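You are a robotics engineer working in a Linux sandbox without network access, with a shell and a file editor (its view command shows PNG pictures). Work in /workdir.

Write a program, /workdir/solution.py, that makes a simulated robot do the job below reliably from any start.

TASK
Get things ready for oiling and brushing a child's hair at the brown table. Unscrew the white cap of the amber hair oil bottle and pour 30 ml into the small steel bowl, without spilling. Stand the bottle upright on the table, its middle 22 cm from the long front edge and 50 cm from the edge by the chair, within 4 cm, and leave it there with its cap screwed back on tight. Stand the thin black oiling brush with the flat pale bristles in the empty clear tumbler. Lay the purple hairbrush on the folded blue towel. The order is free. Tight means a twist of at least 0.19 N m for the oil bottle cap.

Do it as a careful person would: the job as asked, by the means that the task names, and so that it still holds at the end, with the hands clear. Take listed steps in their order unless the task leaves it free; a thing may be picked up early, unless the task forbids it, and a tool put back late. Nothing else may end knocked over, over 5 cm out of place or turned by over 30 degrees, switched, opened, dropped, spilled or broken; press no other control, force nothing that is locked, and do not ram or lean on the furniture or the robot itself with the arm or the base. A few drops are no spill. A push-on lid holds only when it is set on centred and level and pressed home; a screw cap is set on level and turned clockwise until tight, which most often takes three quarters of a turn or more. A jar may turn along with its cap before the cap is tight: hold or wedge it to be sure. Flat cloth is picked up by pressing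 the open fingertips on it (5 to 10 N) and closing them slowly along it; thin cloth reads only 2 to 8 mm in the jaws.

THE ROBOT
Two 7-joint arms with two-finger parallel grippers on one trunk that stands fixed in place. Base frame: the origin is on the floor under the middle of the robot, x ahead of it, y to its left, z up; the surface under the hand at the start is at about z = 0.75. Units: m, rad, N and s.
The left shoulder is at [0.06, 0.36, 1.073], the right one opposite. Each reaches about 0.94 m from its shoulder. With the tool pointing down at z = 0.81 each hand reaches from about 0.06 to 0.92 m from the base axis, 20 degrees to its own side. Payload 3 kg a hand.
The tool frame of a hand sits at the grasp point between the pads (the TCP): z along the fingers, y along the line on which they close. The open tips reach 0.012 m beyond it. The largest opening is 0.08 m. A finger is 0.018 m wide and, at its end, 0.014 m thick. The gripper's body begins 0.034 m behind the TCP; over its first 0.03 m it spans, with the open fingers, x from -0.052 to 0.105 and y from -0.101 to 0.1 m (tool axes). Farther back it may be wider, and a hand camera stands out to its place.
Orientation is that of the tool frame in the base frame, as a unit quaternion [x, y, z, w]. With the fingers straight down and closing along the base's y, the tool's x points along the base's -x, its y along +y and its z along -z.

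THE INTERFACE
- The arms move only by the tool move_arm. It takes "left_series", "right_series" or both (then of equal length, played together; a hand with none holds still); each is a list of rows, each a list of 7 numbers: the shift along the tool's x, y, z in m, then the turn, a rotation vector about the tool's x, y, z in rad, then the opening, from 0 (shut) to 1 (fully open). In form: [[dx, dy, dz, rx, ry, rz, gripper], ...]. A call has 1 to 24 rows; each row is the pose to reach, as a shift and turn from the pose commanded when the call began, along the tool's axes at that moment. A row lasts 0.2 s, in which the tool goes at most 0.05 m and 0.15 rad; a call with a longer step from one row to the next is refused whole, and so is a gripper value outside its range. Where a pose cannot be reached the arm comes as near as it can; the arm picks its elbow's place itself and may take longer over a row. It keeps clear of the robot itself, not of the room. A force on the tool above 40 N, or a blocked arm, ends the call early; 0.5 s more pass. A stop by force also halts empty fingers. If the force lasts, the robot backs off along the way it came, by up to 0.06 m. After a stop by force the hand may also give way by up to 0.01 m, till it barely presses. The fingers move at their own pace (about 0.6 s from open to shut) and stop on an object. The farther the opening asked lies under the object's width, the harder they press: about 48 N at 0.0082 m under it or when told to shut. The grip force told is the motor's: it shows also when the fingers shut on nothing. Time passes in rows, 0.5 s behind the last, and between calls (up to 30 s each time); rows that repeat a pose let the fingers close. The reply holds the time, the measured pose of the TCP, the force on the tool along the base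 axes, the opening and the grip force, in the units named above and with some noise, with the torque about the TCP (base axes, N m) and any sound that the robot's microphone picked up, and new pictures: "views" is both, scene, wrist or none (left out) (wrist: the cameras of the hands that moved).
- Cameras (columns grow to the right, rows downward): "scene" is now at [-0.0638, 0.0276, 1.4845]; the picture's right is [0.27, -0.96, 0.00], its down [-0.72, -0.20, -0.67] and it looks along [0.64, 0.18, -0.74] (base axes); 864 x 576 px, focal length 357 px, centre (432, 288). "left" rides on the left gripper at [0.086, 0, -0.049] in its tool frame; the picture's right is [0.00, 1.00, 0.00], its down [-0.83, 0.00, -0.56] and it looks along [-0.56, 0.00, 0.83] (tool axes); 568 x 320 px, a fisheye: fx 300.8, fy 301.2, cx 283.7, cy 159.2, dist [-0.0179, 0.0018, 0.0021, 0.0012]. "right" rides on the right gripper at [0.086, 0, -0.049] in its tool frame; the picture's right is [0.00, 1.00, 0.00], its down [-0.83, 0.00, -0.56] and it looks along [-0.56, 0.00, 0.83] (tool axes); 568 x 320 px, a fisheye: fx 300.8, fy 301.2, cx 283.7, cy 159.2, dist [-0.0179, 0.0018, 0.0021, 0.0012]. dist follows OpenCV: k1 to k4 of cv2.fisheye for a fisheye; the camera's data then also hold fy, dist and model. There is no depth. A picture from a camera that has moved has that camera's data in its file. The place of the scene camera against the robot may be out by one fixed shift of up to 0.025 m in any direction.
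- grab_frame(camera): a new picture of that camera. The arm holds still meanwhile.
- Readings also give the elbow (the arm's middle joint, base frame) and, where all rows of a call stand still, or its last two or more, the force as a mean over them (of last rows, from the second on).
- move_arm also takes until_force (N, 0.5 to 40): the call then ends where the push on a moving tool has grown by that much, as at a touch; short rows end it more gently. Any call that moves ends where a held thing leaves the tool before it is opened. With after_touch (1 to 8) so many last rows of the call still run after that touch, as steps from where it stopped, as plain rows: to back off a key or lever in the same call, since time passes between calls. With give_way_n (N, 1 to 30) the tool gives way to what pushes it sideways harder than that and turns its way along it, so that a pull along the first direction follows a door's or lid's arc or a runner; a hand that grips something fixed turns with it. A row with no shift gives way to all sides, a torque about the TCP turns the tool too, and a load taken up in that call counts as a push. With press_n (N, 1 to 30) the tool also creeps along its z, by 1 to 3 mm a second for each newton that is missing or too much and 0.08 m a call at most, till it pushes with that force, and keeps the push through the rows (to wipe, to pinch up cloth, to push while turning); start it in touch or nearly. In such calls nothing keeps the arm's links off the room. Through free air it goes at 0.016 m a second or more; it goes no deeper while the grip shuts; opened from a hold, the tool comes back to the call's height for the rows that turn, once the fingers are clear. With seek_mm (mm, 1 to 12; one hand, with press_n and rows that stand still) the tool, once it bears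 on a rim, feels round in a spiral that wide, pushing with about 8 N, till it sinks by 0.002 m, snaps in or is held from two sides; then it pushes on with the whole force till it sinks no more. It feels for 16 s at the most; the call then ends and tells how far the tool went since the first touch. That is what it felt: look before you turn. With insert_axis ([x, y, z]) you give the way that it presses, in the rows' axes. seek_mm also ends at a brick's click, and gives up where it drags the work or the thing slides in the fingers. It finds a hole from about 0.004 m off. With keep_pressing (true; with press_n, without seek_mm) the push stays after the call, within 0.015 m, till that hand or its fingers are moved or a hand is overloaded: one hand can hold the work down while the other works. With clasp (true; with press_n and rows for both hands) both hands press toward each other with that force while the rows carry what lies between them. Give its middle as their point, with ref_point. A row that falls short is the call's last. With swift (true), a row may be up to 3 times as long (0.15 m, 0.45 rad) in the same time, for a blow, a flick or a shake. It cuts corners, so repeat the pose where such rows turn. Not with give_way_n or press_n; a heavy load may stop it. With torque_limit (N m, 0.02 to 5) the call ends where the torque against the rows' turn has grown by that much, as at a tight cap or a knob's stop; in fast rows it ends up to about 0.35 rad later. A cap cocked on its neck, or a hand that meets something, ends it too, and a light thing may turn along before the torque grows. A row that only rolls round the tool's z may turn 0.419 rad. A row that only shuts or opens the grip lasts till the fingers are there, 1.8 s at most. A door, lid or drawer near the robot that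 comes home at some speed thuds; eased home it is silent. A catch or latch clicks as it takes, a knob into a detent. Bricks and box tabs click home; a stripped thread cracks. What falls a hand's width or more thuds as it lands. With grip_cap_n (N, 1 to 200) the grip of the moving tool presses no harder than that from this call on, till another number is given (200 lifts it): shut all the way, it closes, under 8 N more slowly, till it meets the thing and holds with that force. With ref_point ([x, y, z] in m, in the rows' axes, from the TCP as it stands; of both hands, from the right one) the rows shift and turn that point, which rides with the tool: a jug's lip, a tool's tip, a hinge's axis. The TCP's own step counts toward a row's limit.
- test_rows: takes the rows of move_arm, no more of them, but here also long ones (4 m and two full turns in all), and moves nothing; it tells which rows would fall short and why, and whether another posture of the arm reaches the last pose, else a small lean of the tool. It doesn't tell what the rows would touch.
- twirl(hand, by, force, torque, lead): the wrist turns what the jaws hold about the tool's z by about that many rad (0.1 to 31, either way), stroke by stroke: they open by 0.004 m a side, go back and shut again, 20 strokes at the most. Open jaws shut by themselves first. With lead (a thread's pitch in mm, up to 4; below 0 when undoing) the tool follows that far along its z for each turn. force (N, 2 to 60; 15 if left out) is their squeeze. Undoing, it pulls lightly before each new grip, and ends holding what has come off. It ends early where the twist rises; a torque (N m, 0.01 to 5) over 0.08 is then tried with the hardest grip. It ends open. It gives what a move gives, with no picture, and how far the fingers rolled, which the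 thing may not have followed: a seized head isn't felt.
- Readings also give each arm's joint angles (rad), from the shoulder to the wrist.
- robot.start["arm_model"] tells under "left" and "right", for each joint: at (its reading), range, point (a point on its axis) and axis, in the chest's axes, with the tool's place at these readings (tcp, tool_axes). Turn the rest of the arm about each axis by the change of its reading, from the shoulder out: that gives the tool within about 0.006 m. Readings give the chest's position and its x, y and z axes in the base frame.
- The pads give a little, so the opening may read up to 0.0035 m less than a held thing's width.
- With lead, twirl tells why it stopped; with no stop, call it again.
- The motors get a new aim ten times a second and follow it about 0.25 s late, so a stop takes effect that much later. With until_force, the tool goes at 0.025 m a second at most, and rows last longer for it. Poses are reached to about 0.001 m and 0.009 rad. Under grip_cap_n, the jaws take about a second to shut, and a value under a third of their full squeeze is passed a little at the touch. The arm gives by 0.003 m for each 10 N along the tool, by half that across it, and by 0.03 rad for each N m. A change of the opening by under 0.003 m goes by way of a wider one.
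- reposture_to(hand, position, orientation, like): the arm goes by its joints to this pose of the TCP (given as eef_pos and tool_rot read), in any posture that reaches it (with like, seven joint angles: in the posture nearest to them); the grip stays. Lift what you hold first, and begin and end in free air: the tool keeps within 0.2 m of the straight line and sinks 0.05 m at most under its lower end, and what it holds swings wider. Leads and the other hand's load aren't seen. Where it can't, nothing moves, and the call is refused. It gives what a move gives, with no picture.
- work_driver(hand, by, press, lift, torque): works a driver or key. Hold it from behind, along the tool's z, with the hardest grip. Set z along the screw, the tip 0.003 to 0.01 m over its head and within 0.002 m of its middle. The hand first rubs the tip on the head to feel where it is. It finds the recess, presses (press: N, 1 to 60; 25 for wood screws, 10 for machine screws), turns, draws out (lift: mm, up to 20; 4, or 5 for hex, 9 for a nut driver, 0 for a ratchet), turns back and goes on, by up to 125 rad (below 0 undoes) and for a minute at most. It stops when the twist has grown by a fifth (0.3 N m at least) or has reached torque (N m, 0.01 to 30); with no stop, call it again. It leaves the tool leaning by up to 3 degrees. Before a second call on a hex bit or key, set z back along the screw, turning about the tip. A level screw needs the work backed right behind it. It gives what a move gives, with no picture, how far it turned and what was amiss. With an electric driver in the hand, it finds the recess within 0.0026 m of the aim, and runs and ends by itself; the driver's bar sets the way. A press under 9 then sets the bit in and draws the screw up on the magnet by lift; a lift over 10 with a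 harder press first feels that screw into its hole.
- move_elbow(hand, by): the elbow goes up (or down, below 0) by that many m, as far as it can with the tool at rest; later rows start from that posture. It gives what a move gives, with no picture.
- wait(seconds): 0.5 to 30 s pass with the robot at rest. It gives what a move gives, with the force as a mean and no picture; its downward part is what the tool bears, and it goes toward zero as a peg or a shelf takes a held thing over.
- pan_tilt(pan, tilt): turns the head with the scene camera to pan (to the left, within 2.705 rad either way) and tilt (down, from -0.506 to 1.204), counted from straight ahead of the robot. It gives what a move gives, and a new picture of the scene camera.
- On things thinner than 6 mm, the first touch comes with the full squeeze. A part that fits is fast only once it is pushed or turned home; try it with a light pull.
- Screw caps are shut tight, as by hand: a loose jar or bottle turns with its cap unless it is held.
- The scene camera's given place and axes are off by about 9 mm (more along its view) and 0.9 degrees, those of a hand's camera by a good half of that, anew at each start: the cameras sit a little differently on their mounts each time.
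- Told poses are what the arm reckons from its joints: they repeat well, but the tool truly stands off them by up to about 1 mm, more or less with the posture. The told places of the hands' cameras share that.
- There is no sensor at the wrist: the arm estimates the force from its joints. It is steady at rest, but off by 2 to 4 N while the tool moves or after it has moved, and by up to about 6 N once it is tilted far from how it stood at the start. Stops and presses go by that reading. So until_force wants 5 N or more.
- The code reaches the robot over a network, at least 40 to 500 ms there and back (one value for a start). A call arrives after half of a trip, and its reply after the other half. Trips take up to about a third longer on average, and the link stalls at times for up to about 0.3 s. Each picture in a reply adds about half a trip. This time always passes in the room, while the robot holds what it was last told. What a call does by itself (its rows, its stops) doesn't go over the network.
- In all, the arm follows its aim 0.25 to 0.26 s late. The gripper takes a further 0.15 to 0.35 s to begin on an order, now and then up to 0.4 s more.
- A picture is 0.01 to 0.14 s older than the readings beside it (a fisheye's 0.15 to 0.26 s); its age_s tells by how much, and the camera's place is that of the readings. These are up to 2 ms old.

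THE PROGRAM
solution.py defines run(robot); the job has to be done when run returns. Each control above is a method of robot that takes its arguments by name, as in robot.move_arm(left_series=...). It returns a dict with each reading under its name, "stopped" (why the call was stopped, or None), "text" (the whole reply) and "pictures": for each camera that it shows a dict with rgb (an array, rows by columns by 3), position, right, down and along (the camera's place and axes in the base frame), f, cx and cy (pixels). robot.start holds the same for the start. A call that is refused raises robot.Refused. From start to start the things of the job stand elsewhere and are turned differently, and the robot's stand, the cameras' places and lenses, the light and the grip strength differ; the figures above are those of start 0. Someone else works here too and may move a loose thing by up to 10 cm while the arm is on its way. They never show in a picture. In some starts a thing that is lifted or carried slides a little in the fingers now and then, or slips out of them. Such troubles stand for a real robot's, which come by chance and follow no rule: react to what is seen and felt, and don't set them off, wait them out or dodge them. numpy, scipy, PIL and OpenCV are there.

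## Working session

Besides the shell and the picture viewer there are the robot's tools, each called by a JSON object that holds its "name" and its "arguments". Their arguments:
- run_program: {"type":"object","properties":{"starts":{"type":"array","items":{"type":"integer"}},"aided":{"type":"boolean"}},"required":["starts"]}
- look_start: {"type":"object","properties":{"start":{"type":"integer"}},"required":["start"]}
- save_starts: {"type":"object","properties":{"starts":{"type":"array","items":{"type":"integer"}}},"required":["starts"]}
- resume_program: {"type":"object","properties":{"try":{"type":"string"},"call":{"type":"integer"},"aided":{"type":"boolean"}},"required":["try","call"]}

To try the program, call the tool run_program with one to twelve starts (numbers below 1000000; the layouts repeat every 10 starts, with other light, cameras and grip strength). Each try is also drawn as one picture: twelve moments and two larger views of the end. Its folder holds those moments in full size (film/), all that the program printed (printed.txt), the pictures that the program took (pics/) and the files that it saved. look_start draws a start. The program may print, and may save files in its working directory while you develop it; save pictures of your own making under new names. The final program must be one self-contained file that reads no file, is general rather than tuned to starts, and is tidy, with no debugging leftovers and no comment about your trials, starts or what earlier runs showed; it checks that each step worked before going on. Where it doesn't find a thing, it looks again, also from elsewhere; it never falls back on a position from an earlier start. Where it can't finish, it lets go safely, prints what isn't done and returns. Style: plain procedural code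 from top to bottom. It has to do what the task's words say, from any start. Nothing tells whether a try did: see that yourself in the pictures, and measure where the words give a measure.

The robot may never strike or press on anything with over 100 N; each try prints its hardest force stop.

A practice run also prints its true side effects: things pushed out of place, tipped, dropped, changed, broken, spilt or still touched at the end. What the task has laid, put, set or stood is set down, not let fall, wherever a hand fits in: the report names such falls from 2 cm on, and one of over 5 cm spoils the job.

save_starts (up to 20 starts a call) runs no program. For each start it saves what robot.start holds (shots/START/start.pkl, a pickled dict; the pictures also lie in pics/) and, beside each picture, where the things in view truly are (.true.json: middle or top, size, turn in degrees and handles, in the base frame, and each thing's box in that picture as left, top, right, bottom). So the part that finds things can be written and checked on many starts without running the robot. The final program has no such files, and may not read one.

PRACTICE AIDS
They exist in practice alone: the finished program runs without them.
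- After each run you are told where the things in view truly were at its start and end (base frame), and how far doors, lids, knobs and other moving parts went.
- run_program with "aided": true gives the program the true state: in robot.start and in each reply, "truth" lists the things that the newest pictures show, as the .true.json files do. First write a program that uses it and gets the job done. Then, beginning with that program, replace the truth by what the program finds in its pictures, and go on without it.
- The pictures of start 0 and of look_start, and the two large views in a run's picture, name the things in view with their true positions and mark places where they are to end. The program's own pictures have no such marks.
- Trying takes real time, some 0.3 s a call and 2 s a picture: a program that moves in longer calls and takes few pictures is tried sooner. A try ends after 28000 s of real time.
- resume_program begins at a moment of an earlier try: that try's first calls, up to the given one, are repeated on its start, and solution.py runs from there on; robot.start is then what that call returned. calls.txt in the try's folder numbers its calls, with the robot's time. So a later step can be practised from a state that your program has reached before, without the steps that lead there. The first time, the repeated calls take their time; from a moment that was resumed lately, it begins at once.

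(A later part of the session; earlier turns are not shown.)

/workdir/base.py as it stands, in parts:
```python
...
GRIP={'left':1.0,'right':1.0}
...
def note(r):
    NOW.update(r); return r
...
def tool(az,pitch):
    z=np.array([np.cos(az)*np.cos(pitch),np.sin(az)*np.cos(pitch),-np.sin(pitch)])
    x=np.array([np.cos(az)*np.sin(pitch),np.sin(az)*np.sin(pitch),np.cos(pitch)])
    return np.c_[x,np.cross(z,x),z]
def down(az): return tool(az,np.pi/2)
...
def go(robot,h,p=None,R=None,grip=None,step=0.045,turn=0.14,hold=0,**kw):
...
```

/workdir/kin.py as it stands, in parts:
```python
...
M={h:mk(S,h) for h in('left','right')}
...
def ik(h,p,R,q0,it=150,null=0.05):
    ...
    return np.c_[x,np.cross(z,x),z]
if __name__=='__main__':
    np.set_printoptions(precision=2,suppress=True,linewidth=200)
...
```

```bash
cd /workdir; cat > mont.py <<'E'
import sys,cv2,numpy as np
def mont(files,out='v/a.png',cols=3,w=568,crop=None):
    ims=[]
    for f in files:
        im=cv2.imread(f) if isinstance(f,str) else f
        if im is None: continue
        if crop: im=im[crop[1]:crop[3],crop[0]:crop[2]]
        im=cv2.resize(im,(w,int(im.shape[0]*w/im.shape[1])),interpolation=cv2.INTER_CUBIC if w>im.shape[1] else cv2.INTER_AREA)
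        if isinstance(f,str): cv2.putText(im,'/'.join(f.split('/')[-3:]).replace('pics/',''),(4,14),0,0.45,(0,255,0),1)
        ims.append(im)
    rows=[]
    for i in range(0,len(ims),cols):
        r=ims[i:i+cols];h=max(a.shape[0] for a in r)
        r=[np.pad(a,((0,h-a.shape[0]),(0,0),(0,0))) for a in r]+[np.zeros((h,w,3),np.uint8)]*(cols-len(r))
        rows.append(np.hstack(r))
    cv2.imwrite(out,np.vstack(rows))
if __name__=='__main__':
    mont(sys.argv[3:],cols=int(sys.argv[1]),w=int(sys.argv[2]))
E
grep -v "steel oil" runs/004_start4/printed.txt | head -24 | cut -c1-250; ls runs/004_start4/pics/*.png; python3 mont.py 3 568 runs/004_start4/pics/0*[1-9]_{left,right}.png runs/004_start4/pics/010_right.png
```

```text
above t 4.5 stop None L 0.08 0.2 [-2.1, -0.4, 2.0] [0.2, -0.14, 0.09] R 0.08 0.0 [0.3, -0.9, -1.6]
     {'name': 'hair oil bottle', 'centre': [0.507, 0.04, 0.811], 'yaw': 70.0, 'tilt': 0, 'foot_top_z': [0.75, 0.872]}
     {'name': 'oil bottle cap', 'centre': [0.507, 0.04, 0.869], 'yaw': 70.0, 'tilt': 0, 'foot_top_z': [0.858, 0.88]}
grip t 8.4 stop None L 0.0239 40.7 [-1.8, -2.1, 3.0] [0.24, -0.22, 0.05] R 0.08 0.1 [-0.8, 1.1, -1.6]
     {'name': 'hair oil bottle', 'centre': [0.507, 0.04, 0.811], 'yaw': 70.0, 'tilt': 0, 'foot_top_z': [0.75, 0.872]}
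     {'name': 'oil bottle cap', 'centre': [0.506, 0.04, 0.869], 'yaw': 70.0, 'tilt': 0, 'foot_top_z': [0.858, 0.88]}
lift t 10.7 stop None L 0.0239 41.3 [-0.5, -3.4, -1.1] [0.33, 0.12, 0.01] R 0.08 0.0 [-0.1, 0.8, 0.4]
     {'name': 'hair oil bottle', 'centre': [0.499, 0.0, 0.958], 'yaw': 69.0, 'tilt': 1, 'foot_top_z': [0.897, 1.02]}
     {'name': 'oil bottle cap', 'centre': [0.499, 0.0, 1.016], 'yaw': 69.0, 'tilt': 1, 'foot_top_z': [1.006, 1.027]}
pre t 18.5 stop None L 0.0239 40.9 [-0.9, -1.5, -0.4] [0.14, -0.09, 0.0] R 0.08 0.1 [-1.3, -2.1, -1.2]
     {'name': 'hair oil bottle', 'centre': [0.499, 0.0, 0.958], 'yaw': 69.0, 'tilt': 1, 'foot_top_z': [0.897, 1.019]}
     {'name': 'oil bottle cap', 'centre': [0.499, -0.001, 1.016], 'yaw': 69.0, 'tilt': 1, 'foot_top_z': [1.005, 1.027]}
hold t 23.0 stop None L 0.0239 40.4 [-1.2, -1.9, 0.1] [0.14, -0.17, 0.02] R 0.0424 39.9 [-0.3, 0.3, -2.6]
     {'name': 'hair oil bottle', 'centre': [0.499, 0.0, 0.958], 'yaw': 69.0, 'tilt': 1, 'foot_top_z': [0.897, 1.02]}
     {'name': 'oil bottle cap', 'centre': [0.499, 0.0, 1.016], 'yaw': 69.0, 'tilt': 1, 'foot_top_z': [1.005, 1.027]}
twirl t 53.3 stop it has come off its thread and is still held L 0.0241 41.1 [-1.5, -1.7, 0.6] [0.08, -0.06, 0.02] R 0.0424 39.9 [-1.2, -0.2, -0.2]
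    ['fingers rolled: -5.777', 'strokes: 4', 'stopped: it has come off its thread and is still held']
     {'name': 'hair oil bottle', 'centre': [0.5, 0.001, 0.959], 'yaw': 69.0, 'tilt': 0, 'foot_top_z': [0.898, 1.02]}
     {'name': 'oil bottle cap', 'centre': [0.499, 0.001, 1.024], 'yaw': 41.0, 'tilt': 1, 'foot_top_z': [1.014, 1.035]}
after t 54.5 stop None L 0.0241 40.9 [-1.7, -1.8, 0.6] [0.08, -0.1, -0.02] R 0.0424 39.7 [-1.1, 0.1, -0.3]
     {'name': 'hair oil bottle', 'centre': [0.5, 0.001, 0.959], 'yaw': 69.0, 'tilt': 0, 'foot_top_z': [0.898, 1.02]}
     {'name': 'oil bottle cap', 'centre': [0.499, 0.001, 1.024], 'yaw': 41.0, 'tilt': 1, 'foot_top_z': [1.013, 1.035]}
up t 56.8 stop None L 0.0241 41.2 [-1.7, -2.5, -0.8] [0.26, -0.26, 0.02] R 0.0424 39.6 [-1.2, 1.1, -0.9]
     {'name': 'hair oil bottle', 'centre': [0.5, 0.001, 0.959], 'yaw': 69.0, 'tilt': 0, 'foot_top_z': [0.898, 1.02]}
runs/004_start4/pics/000_left.png
runs/004_start4/pics/000_right.png
runs/004_start4/pics/000_scene.png
runs/004_start4/pics/002_left.png
runs/004_start4/pics/002_scene.png
runs/004_start4/pics/004_left.png
runs/004_start4/pics/004_scene.png
runs/004_start4/pics/005_left.png
runs/004_start4/pics/005_scene.png
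runs/004_start4/pics/009_right.png
runs/004_start4/pics/009_scene.png
runs/004_start4/pics/011_right.png
runs/004_start4/pics/011_scene.png
runs/004_start4/pics/014_left.png
runs/004_start4/pics/014_scene.png
runs/004_start4/pics/015_left.png
runs/004_start4/pics/015_scene.png
runs/004_start4/pics/016_right.png[ WARN:0@0.066] global loadsave.cpp:275 findDecoder imread_('runs/004_start4/pics/010_right.png'): can't open/read file: check file path/integrity
```

View /workdir/v/a.png

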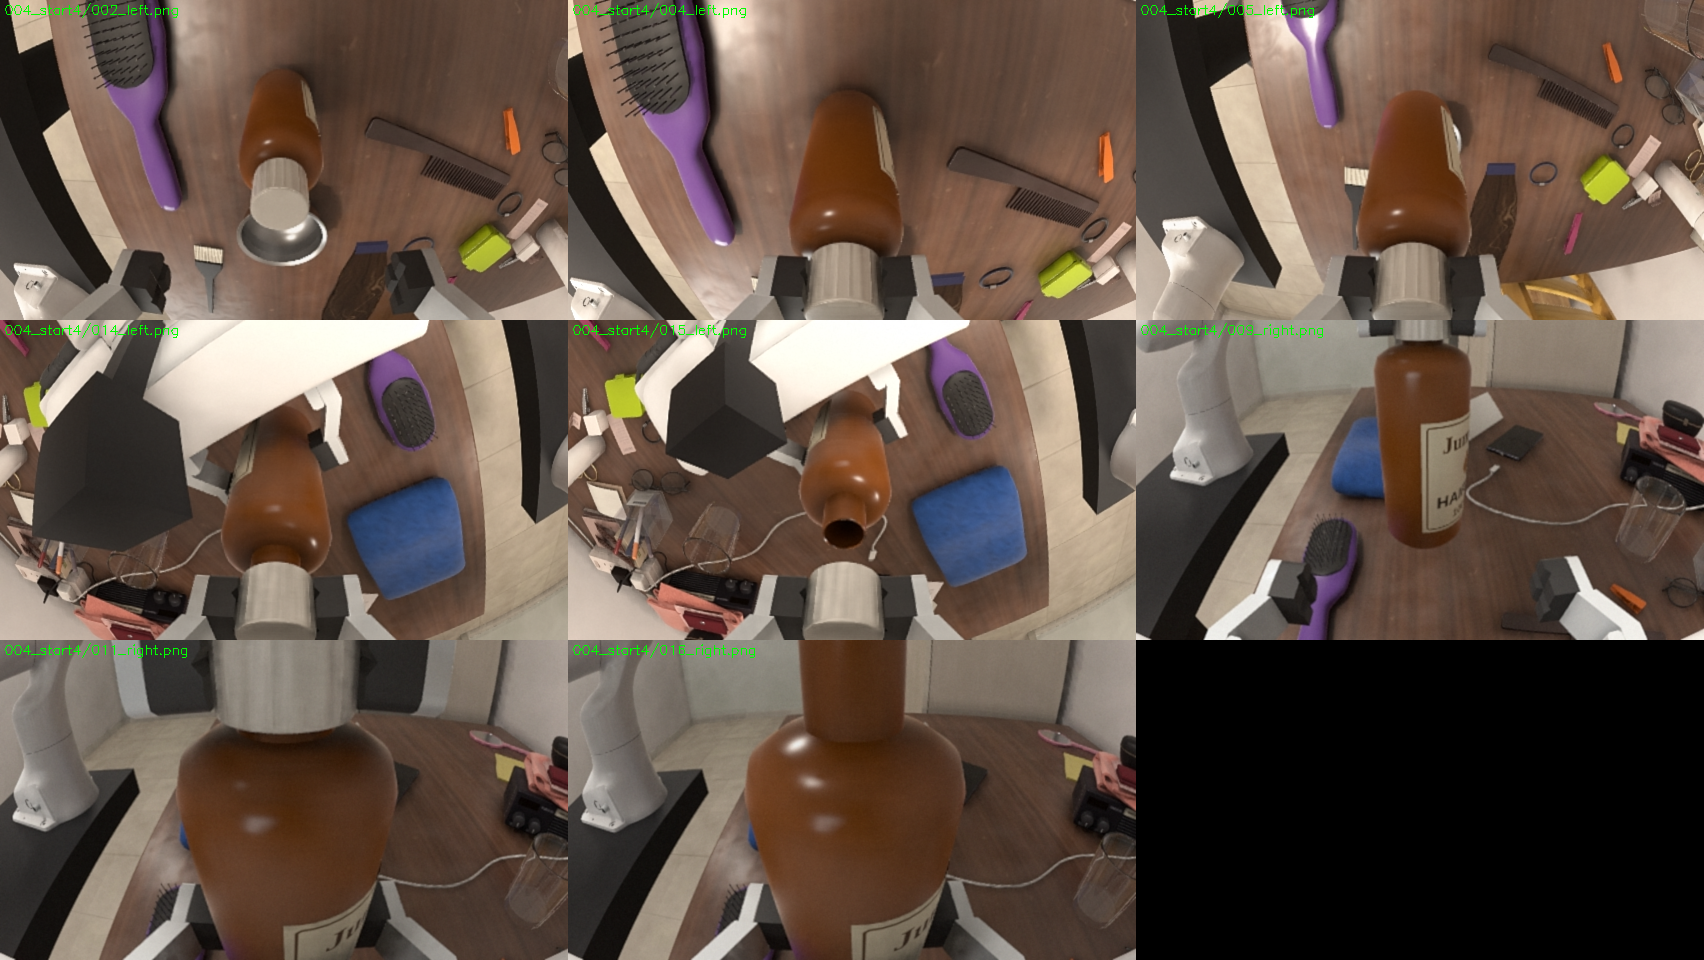

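```bash
cd /workdir; cat > exp3.py <<'E'
def show(r,tag):
    print(tag,'t',r['clock'],'stop',r['stopped'],'R',r['right_opening'],r['right_ft_force'],r['right_moment'])
    ex=[l for l in r['text'].split('\n') if not l.startswith(('chest','head','left_','right_','clock','left joints','right joints'))]
    if ex: print('   ',ex)
    for t in r.get('truth',[]):
        if t['name'] in('hair oil bottle','steel oil bowl'): print('    ',{k:v for k,v in t.items() if k not in('size','box')})
def run(robot):
    note(robot.start); GRIP['left']=GRIP['right']=0
    bowl=np.array([0.506,-0.086,0.769])
    lip=np.array([0.083,0,0.009])
    go(robot,'left',[0.5,0.0,1.09])
    go(robot,'left',[0.5,0.15,1.09],down(np.pi/2))
    go(robot,'left',[0.5,0.05,0.95],tool(np.pi/2,np.radians(100)))
    def at(th):
        R=tool(np.pi/2,np.radians(th)); t=np.radians(th)
        h=0.788+0.012+max(0.013*np.sin(t)+0.04/np.tan(t),0.005)
        h=max(h,0.765+0.122*np.cos(t)+0.013*np.sin(t))
        return np.array([bowl[0],bowl[1]-0.005,h])-R@lip,R
    p,R=at(40)
    go(robot,'right',p+[0,0,0.1],tool(np.pi/2,0),step=0.02)
    go(robot,'right',p,R,step=0.02,turn=0.05)
    for th in range(50,101,3):
        go(robot,'right',*at(th),step=0.01,turn=0.02)
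        r=note(robot.wait(seconds=3))
        g=robot.grab_frame(camera='left'); r['truth']=g.get('truth',[])
        show(r,th)
        if th%4==0: robot.grab_frame(camera='right');robot.grab_frame(camera='scene')
    go(robot,'right',*at(45),step=0.01,turn=0.05,views='both')
    print(g.keys(),g['text'])
E
cat base.py exp3.py > solution.py
```

```text
(no output)
```

{"name": "resume_program", "arguments": {"try": "runs/004_start4", "call": 14, "aided": true}}

```text
start 4: the program ran to its end; ended at 177 s after 65 calls; force stops 0; side effects: oil tipped; oil is still touched; oil/cap is still touched; picture: runs/005_start4/film.png
truly, at the start (base frame, m): hair oil bottle middle [0.507, 0.04, 0.811], turned 70.0 degrees; steel oil bowl middle [0.506, -0.086, 0.769], turned -77.0 degrees; table front strip top [0.428, 0.19, 0.75], turned -90.0 degrees; oiling brush middle [0.407, -0.222, 0.754], turned 80.0 degrees; tumbler middle [0.803, 0.098, 0.796], turned -66.0 degrees; hairbrush middle [0.39, 0.043, 0.77], turned 92.0 degrees; folded hand towel middle [0.44, 0.33, 0.777], turned -90.0 degrees; oil bottle cap middle [0.507, 0.04, 0.869], turned 70.0 degrees; hair piece middle [0.61, -0.275, 0.753], its own corners [[0.591, -0.135, 0.753], [0.571, -0.375, 0.753], [0.643, -0.415, 0.753], [0.629, -0.135, 0.753]], 100% lying open; hair band middle [0.675, -0.153, 0.752]; pin box lid middle [0.778, -0.158, 0.774], turned to -0.0 degrees (shut 0.0, open 115.0); section clip jaw middle [0.77, -0.29, 0.758], turned to -0.0 degrees (shut 0.0, open 26.0); section clip middle [0.77, -0.285, 0.751], turned -86.0 degrees; talc bottle cap middle [0.922, -0.153, 0.889], turned -36.0 degrees; pin box middle [0.778, -0.157, 0.76], turned -34.0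 degrees; charging plug middle [0.624, 0.295, 0.753], turned 141.0 degrees
truly, at the end (base frame, m): hair oil bottle middle [0.506, -0.142, 0.824], turned 61.0 degrees; steel oil bowl middle [0.506, -0.086, 0.769], turned -77.0 degrees; table front strip top [0.428, 0.19, 0.75], turned -90.0 degrees; oiling brush middle [0.407, -0.222, 0.754], turned 80.0 degrees; tumbler middle [0.803, 0.098, 0.796], turned -66.0 degrees; hairbrush middle [0.39, 0.043, 0.77], turned 92.0 degrees; folded hand towel middle [0.44, 0.33, 0.777], turned -90.0 degrees; oil bottle cap middle [0.499, 0.051, 0.946], turned -111.0 degrees; hair piece middle [0.61, -0.275, 0.753], its own corners [[0.591, -0.135, 0.753], [0.571, -0.375, 0.753], [0.643, -0.415, 0.753], [0.629, -0.135, 0.753]], 100% lying open; hair band middle [0.675, -0.153, 0.752]; hair band crimp middle [0.675, -0.169, 0.753], turned -90.0 degrees; dressing comb middle [0.67, -0.028, 0.752], turned -20.0 degrees; pin box lid middle [0.778, -0.158, 0.774], turned to -0.0 degrees (shut 0.0, open 115.0); pin box middle [0.778, -0.157, 0.76], turned -34.0 degrees; orange hair clip jaw middle [0.739, 0.013, 0.758], turned to -0.0 degrees (shut 0.0, open 26.0); orange hair clip middle [0.738, 0.015, 0.751], turned -61.0 degrees
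truly, parts that move: pin box lid turns from 0 (shut) to 115 (open) degrees: -0 at the start, -0 to -0 on the way, -0 at the end; section clip jaw turns from 0 (shut) to 26 (open) degrees: -0 at the start, -0 to -0 on the way, -0 at the end; orange hair clip jaw turns from 0 (shut) to 26 (open) degrees: -0 at the start, -0 to -0 on the way, -0 at the end
[2.6, 1.1, -1.5] [-0.19, 0.42, 0.05]
     {'name': 'hair oil bottle', 'centre': [0.506, -0.153, 0.818], 'yaw': 32.0, 'tilt': 76, 'foot_top_z': [0.775, 0.86]}
     {'name': 'steel oil bowl', 'centre': [0.506, -0.086, 0.769], 'yaw': -77.0, 'tilt': 0, 'foot_top_z': [0.75, 0.788]}
80 t 135.9 stop None R 0.0424 [1.4, 1.3, 0.4] [-0.17, 0.3, 0.05]
     {'name': 'hair oil bottle', 'centre': [0.506, -0.154, 0.818], 'yaw': 27.0, 'tilt': 79, 'foot_top_z': [0.779, 0.858]}
     {'name': 'steel oil bowl', 'centre': [0.506, -0.086, 0.769], 'yaw': -77.0, 'tilt': 0, 'foot_top_z': [0.75, 0.788]}
83 t 142.5 stop None R 0.0424 [0.7, 0.8, -0.4] [-0.1, 0.15, -0.04]
     {'name': 'hair oil bottle', 'centre': [0.505, -0.154, 0.82], 'yaw': 20.0, 'tilt': 82, 'foot_top_z': [0.783, 0.857]}
     {'name': 'steel oil bowl', 'centre': [0.506, -0.086, 0.769], 'yaw': -77.0, 'tilt': 0, 'foot_top_z': [0.75, 0.788]}
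86 t 148.2 stop None R 0.0424 [2.3, 0.9, 0.0] [-0.17, 0.3, 0.05]
     {'name': 'hair oil bottle', 'centre': [0.505, -0.153, 0.821], 'yaw': 13.0, 'tilt': 85, 'foot_top_z': [0.787, 0.854]}
     {'name': 'steel oil bowl', 'centre': [0.506, -0.086, 0.769], 'yaw': -77.0, 'tilt': 0, 'foot_top_z': [0.75, 0.788]}
89 t 153.9 stop None R 0.0424 [1.9, 1.3, -2.1] [-0.24, 0.24, 0.01]
     {'name': 'hair oil bottle', 'centre': [0.506, -0.153, 0.822], 'yaw': 5.0, 'tilt': 88, 'foot_top_z': [0.792, 0.853]}
     {'name': 'steel oil bowl', 'centre': [0.506, -0.086, 0.769], 'yaw': -77.0, 'tilt': 0, 'foot_top_z': [0.75, 0.788]}
92 t 159.6 stop None R 0.0422 [0.0, 1.3, -1.6] [-0.1, 0.05, -0.03]
     {'name': 'hair oil bottle', 'centre': [0.506, -0.153, 0.823], 'yaw': -2.0, 'tilt': 91, 'foot_top_z': [0.794, 0.852]}
     {'name': 'steel oil bowl', 'centre': [0.506, -0.086, 0.769], 'yaw': -77.0, 'tilt': 0, 'foot_top_z': [0.75, 0.788]}
95 t 166.1 stop None R 0.0422 [-0.1, 0.0, -0.8] [0.09, 0.0, 0.01]
     {'name': 'hair oil bottle', 'centre': [0.506, -0.152, 0.825], 'yaw': -9.0, 'tilt': 94, 'foot_top_z': [0.792, 0.857]}
     {'name': 'steel oil bowl', 'centre': [0.506, -0.086, 0.769], 'yaw': -77.0, 'tilt': 0, 'foot_top_z': [0.75, 0.788]}
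98 t 171.8 stop None R 0.042 [0.1, 1.7, -0.6] [-0.08, 0.06, 0.09]
     {'name': 'hair oil bottle', 'centre': [0.506, -0.151, 0.826], 'yaw': -16.0, 'tilt': 97, 'foot_top_z': [0.79, 0.861]}
     {'name': 'steel oil bowl', 'centre': [0.506, -0.086, 0.769], 'yaw': -77.0, 'tilt': 0, 'foot_top_z': [0.75, 0.788]}
dict_keys(['stopped', 'text', 'taken', 'truth', 'pictures']) taken
```

```bash
cd /workdir; ls runs/005_start4/pics/*.png | xargs -n1 basename | tr '\n' ' '; python3 mont.py 4 440 $(ls runs/005_start4/pics/*_left.png | tail -17)
```

```text
019_right.png 031_left.png 035_left.png 039_left.png 040_right.png 041_scene.png 045_left.png 049_left.png 053_left.png 057_left.png 058_right.png 059_scene.png 062_left.png 066_left.png 070_left.png 073_left.png 074_right.png 075_scene.png 078_left.png 082_left.png 086_left.png 089_left.png 090_right.png 091_scene.png 094_left.png 098_left.png 099_right.png 099_scene.png 
```

View /workdir/v/a.png

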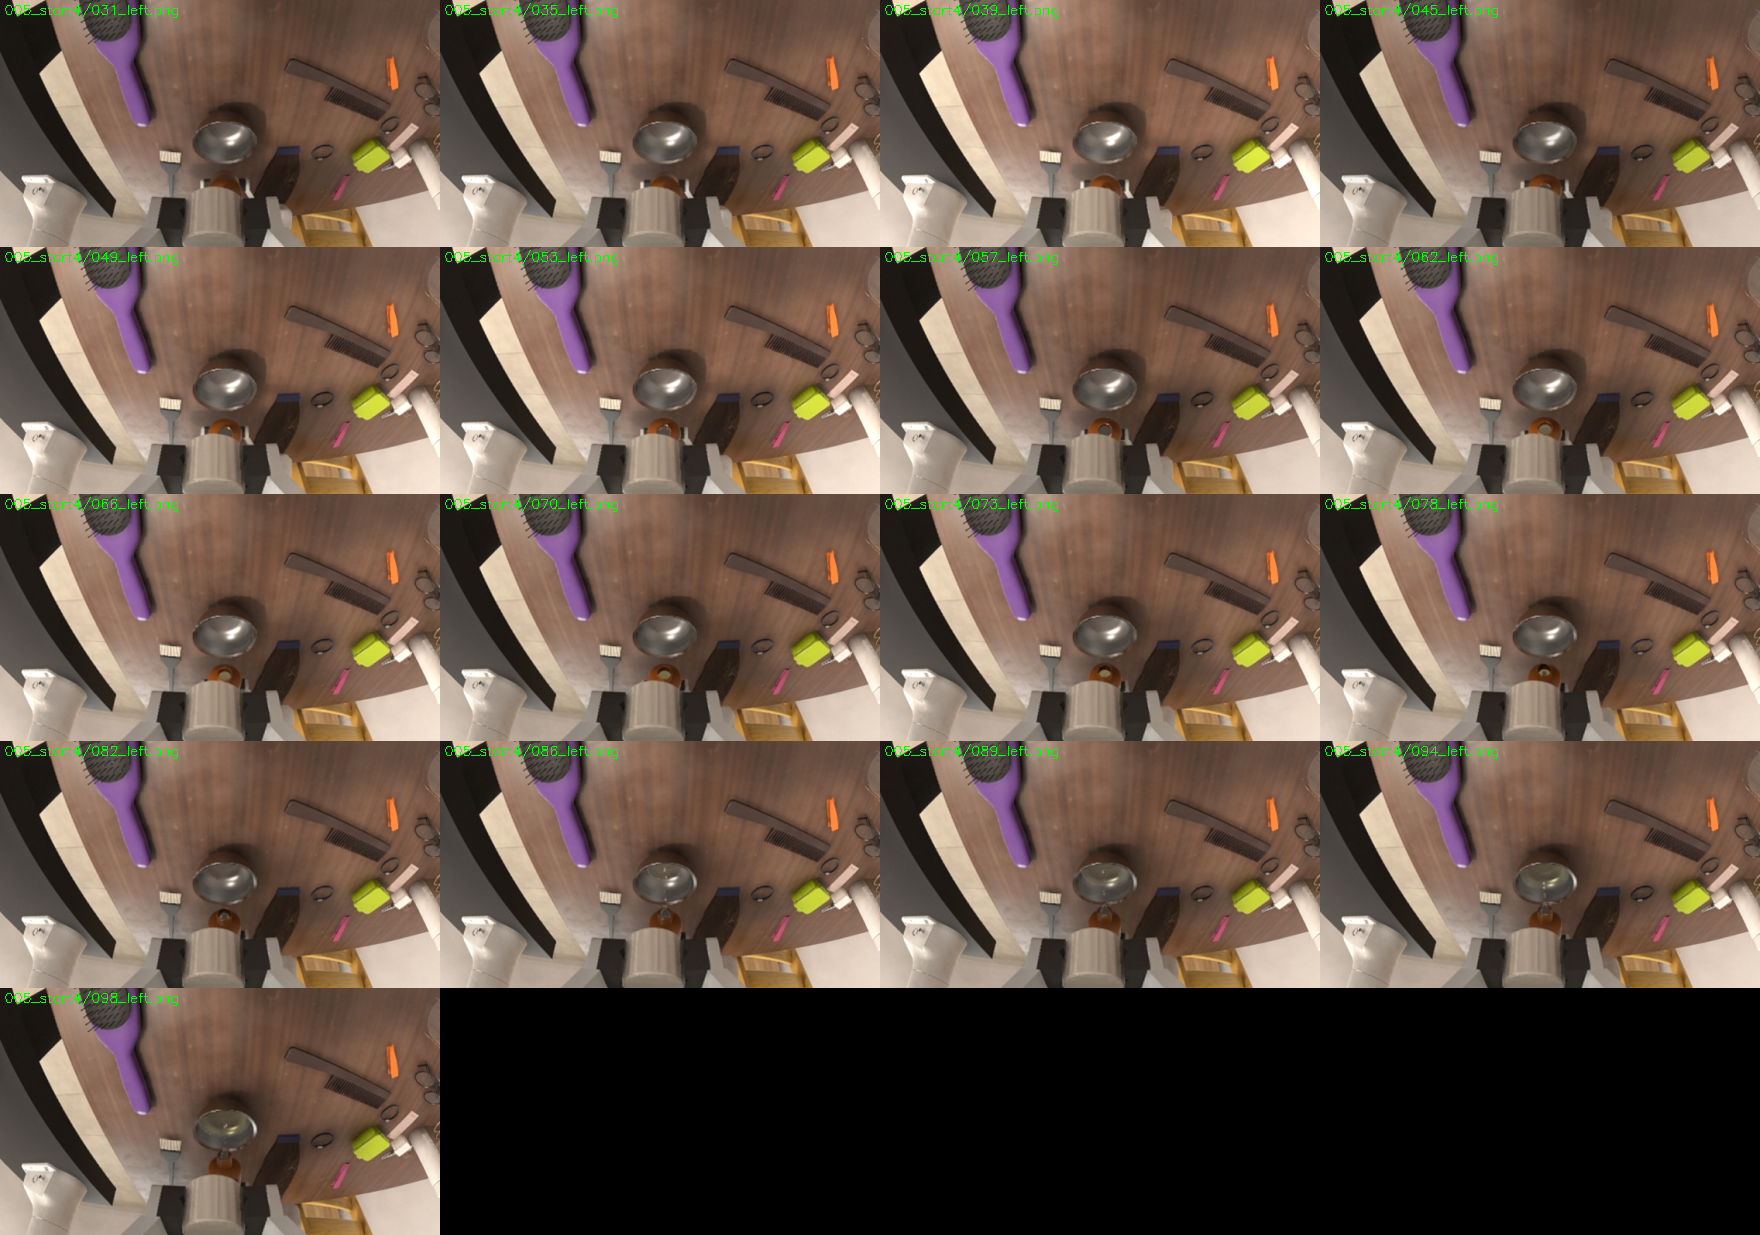

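```bash
cd /workdir; python3 -c "
from mont import *
d='runs/005_start4/pics/'
L=[cv2.imread(d+f'{n:03d}_left.png')[130:260,225:355] for n in (62,70,73,78,82,86,89,94,98)]
L+=[cv2.imread(d+'099_scene.png')[300:400,435:535],cv2.imread(d+'090_right.png')[:,124:444],cv2.imread(d+'099_right.png')[:,124:444]]
mont(L,cols=4,w=440)"
```

```text
(no output)
```

View /workdir/v/a.png

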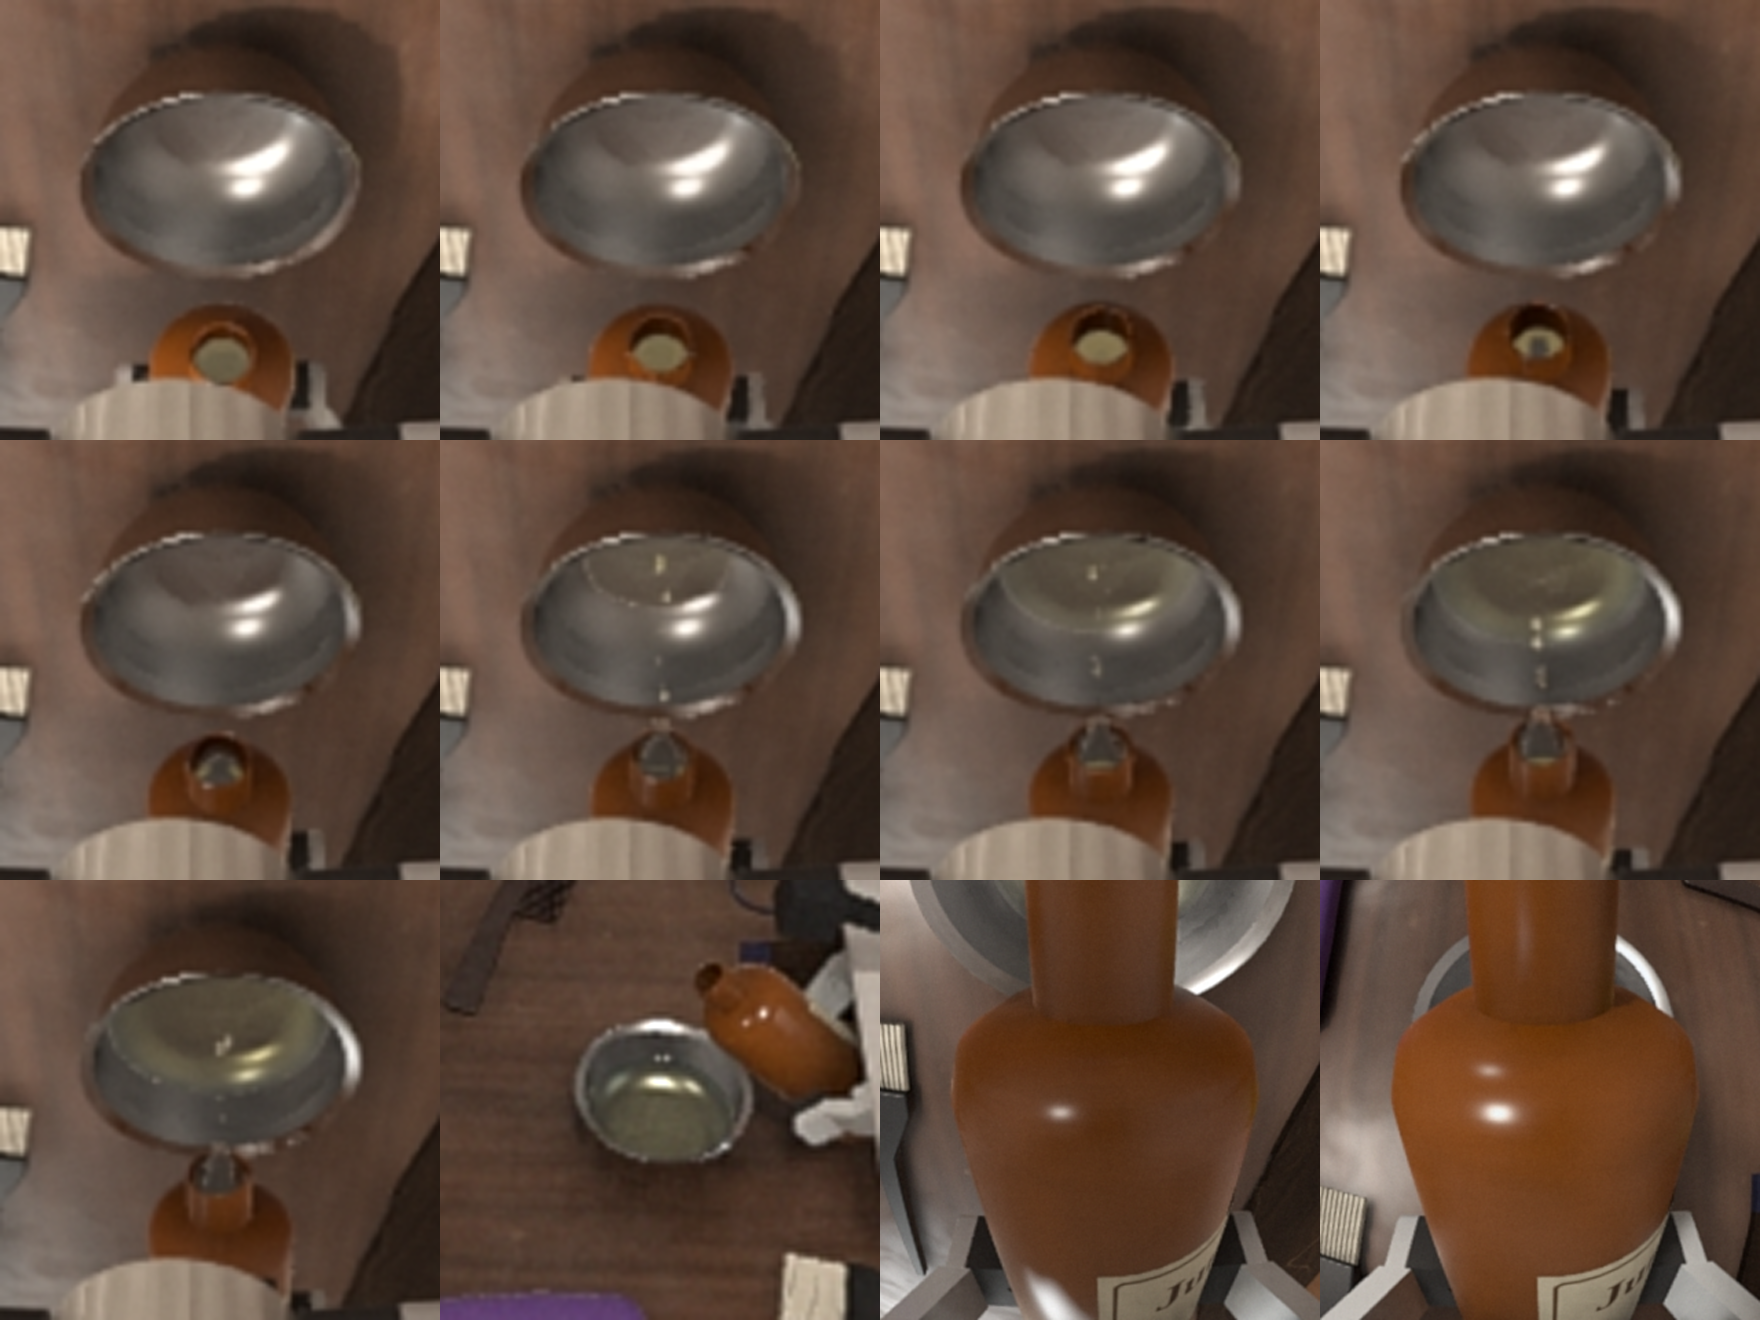

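```bash
cd /workdir
python3 - <<'E'
from kin import *
import json
np.set_printoptions(precision=2,suppress=True,linewidth=200)
for h,p in(('right',[0.5,-0.17,0.85]),('left',[0.5,0.0,0.9])):
  for sg in(1,-1):
    q=M[h]['at']
    for az in range(180,180+sg*260,sg*20):
        q,e,mg=ik(h,np.array(p),tool(np.radians(az),np.pi/2),q,it=60,null=0.0)
        if e>1e-3: print(h,'fails at',az,q);break
# triangulate chair / table corners from scene pictures
def ray(i,u,v):
    c=json.load(open(f'shots/{i}/pics/000_scene.json'))
    d=np.array(c['along'])+np.array(c['right'])*(u-c['cx'])/c['f']+np.array(c['down'])*(v-c['cy'])/c['f']
    return np.array(c['position']),d
def onz(i,u,v,z):
    o,d=ray(i,u,v);return o+d*(z-o[2])/d[2]
np.set_printoptions(precision=3)
print('corners s4',onz(4,682,457,.75),onz(4,11,433,.75),onz(4,566,168,.75))
print('seat',onz(4,795,347,.45),onz(4,785,450,.45),onz(4,657,297,.45))
for z in(.8,.85,.9,.95):print('back top',z,onz(4,688,180,z),onz(4,642,257,z))
E
```

```text
right fails at 40 [ 1.78  0.87 -1.31  2.37  1.17  0.93  2.08]
left fails at 260 [ 0.69  0.3  -0.    2.15  0.    0.69  2.08]
corners s4 [ 0.301 -0.419  0.75 ] [0.306 0.778 0.75 ] [ 1.302 -0.403  0.75 ]
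seat [ 0.799 -1.054  0.45 ] [ 0.472 -0.85   0.45 ] [ 0.997 -0.712  0.45 ]
back top 0.8 [ 1.15  -0.731  0.8  ] [ 0.781 -0.48   0.8  ]
back top 0.85 [ 1.063 -0.678  0.85 ] [ 0.721 -0.445  0.85 ]
back top 0.9 [ 0.976 -0.625  0.9  ] [ 0.66 -0.41  0.9 ]
back top 0.95 [ 0.889 -0.572  0.95 ] [ 0.6   -0.376  0.95 ]
```

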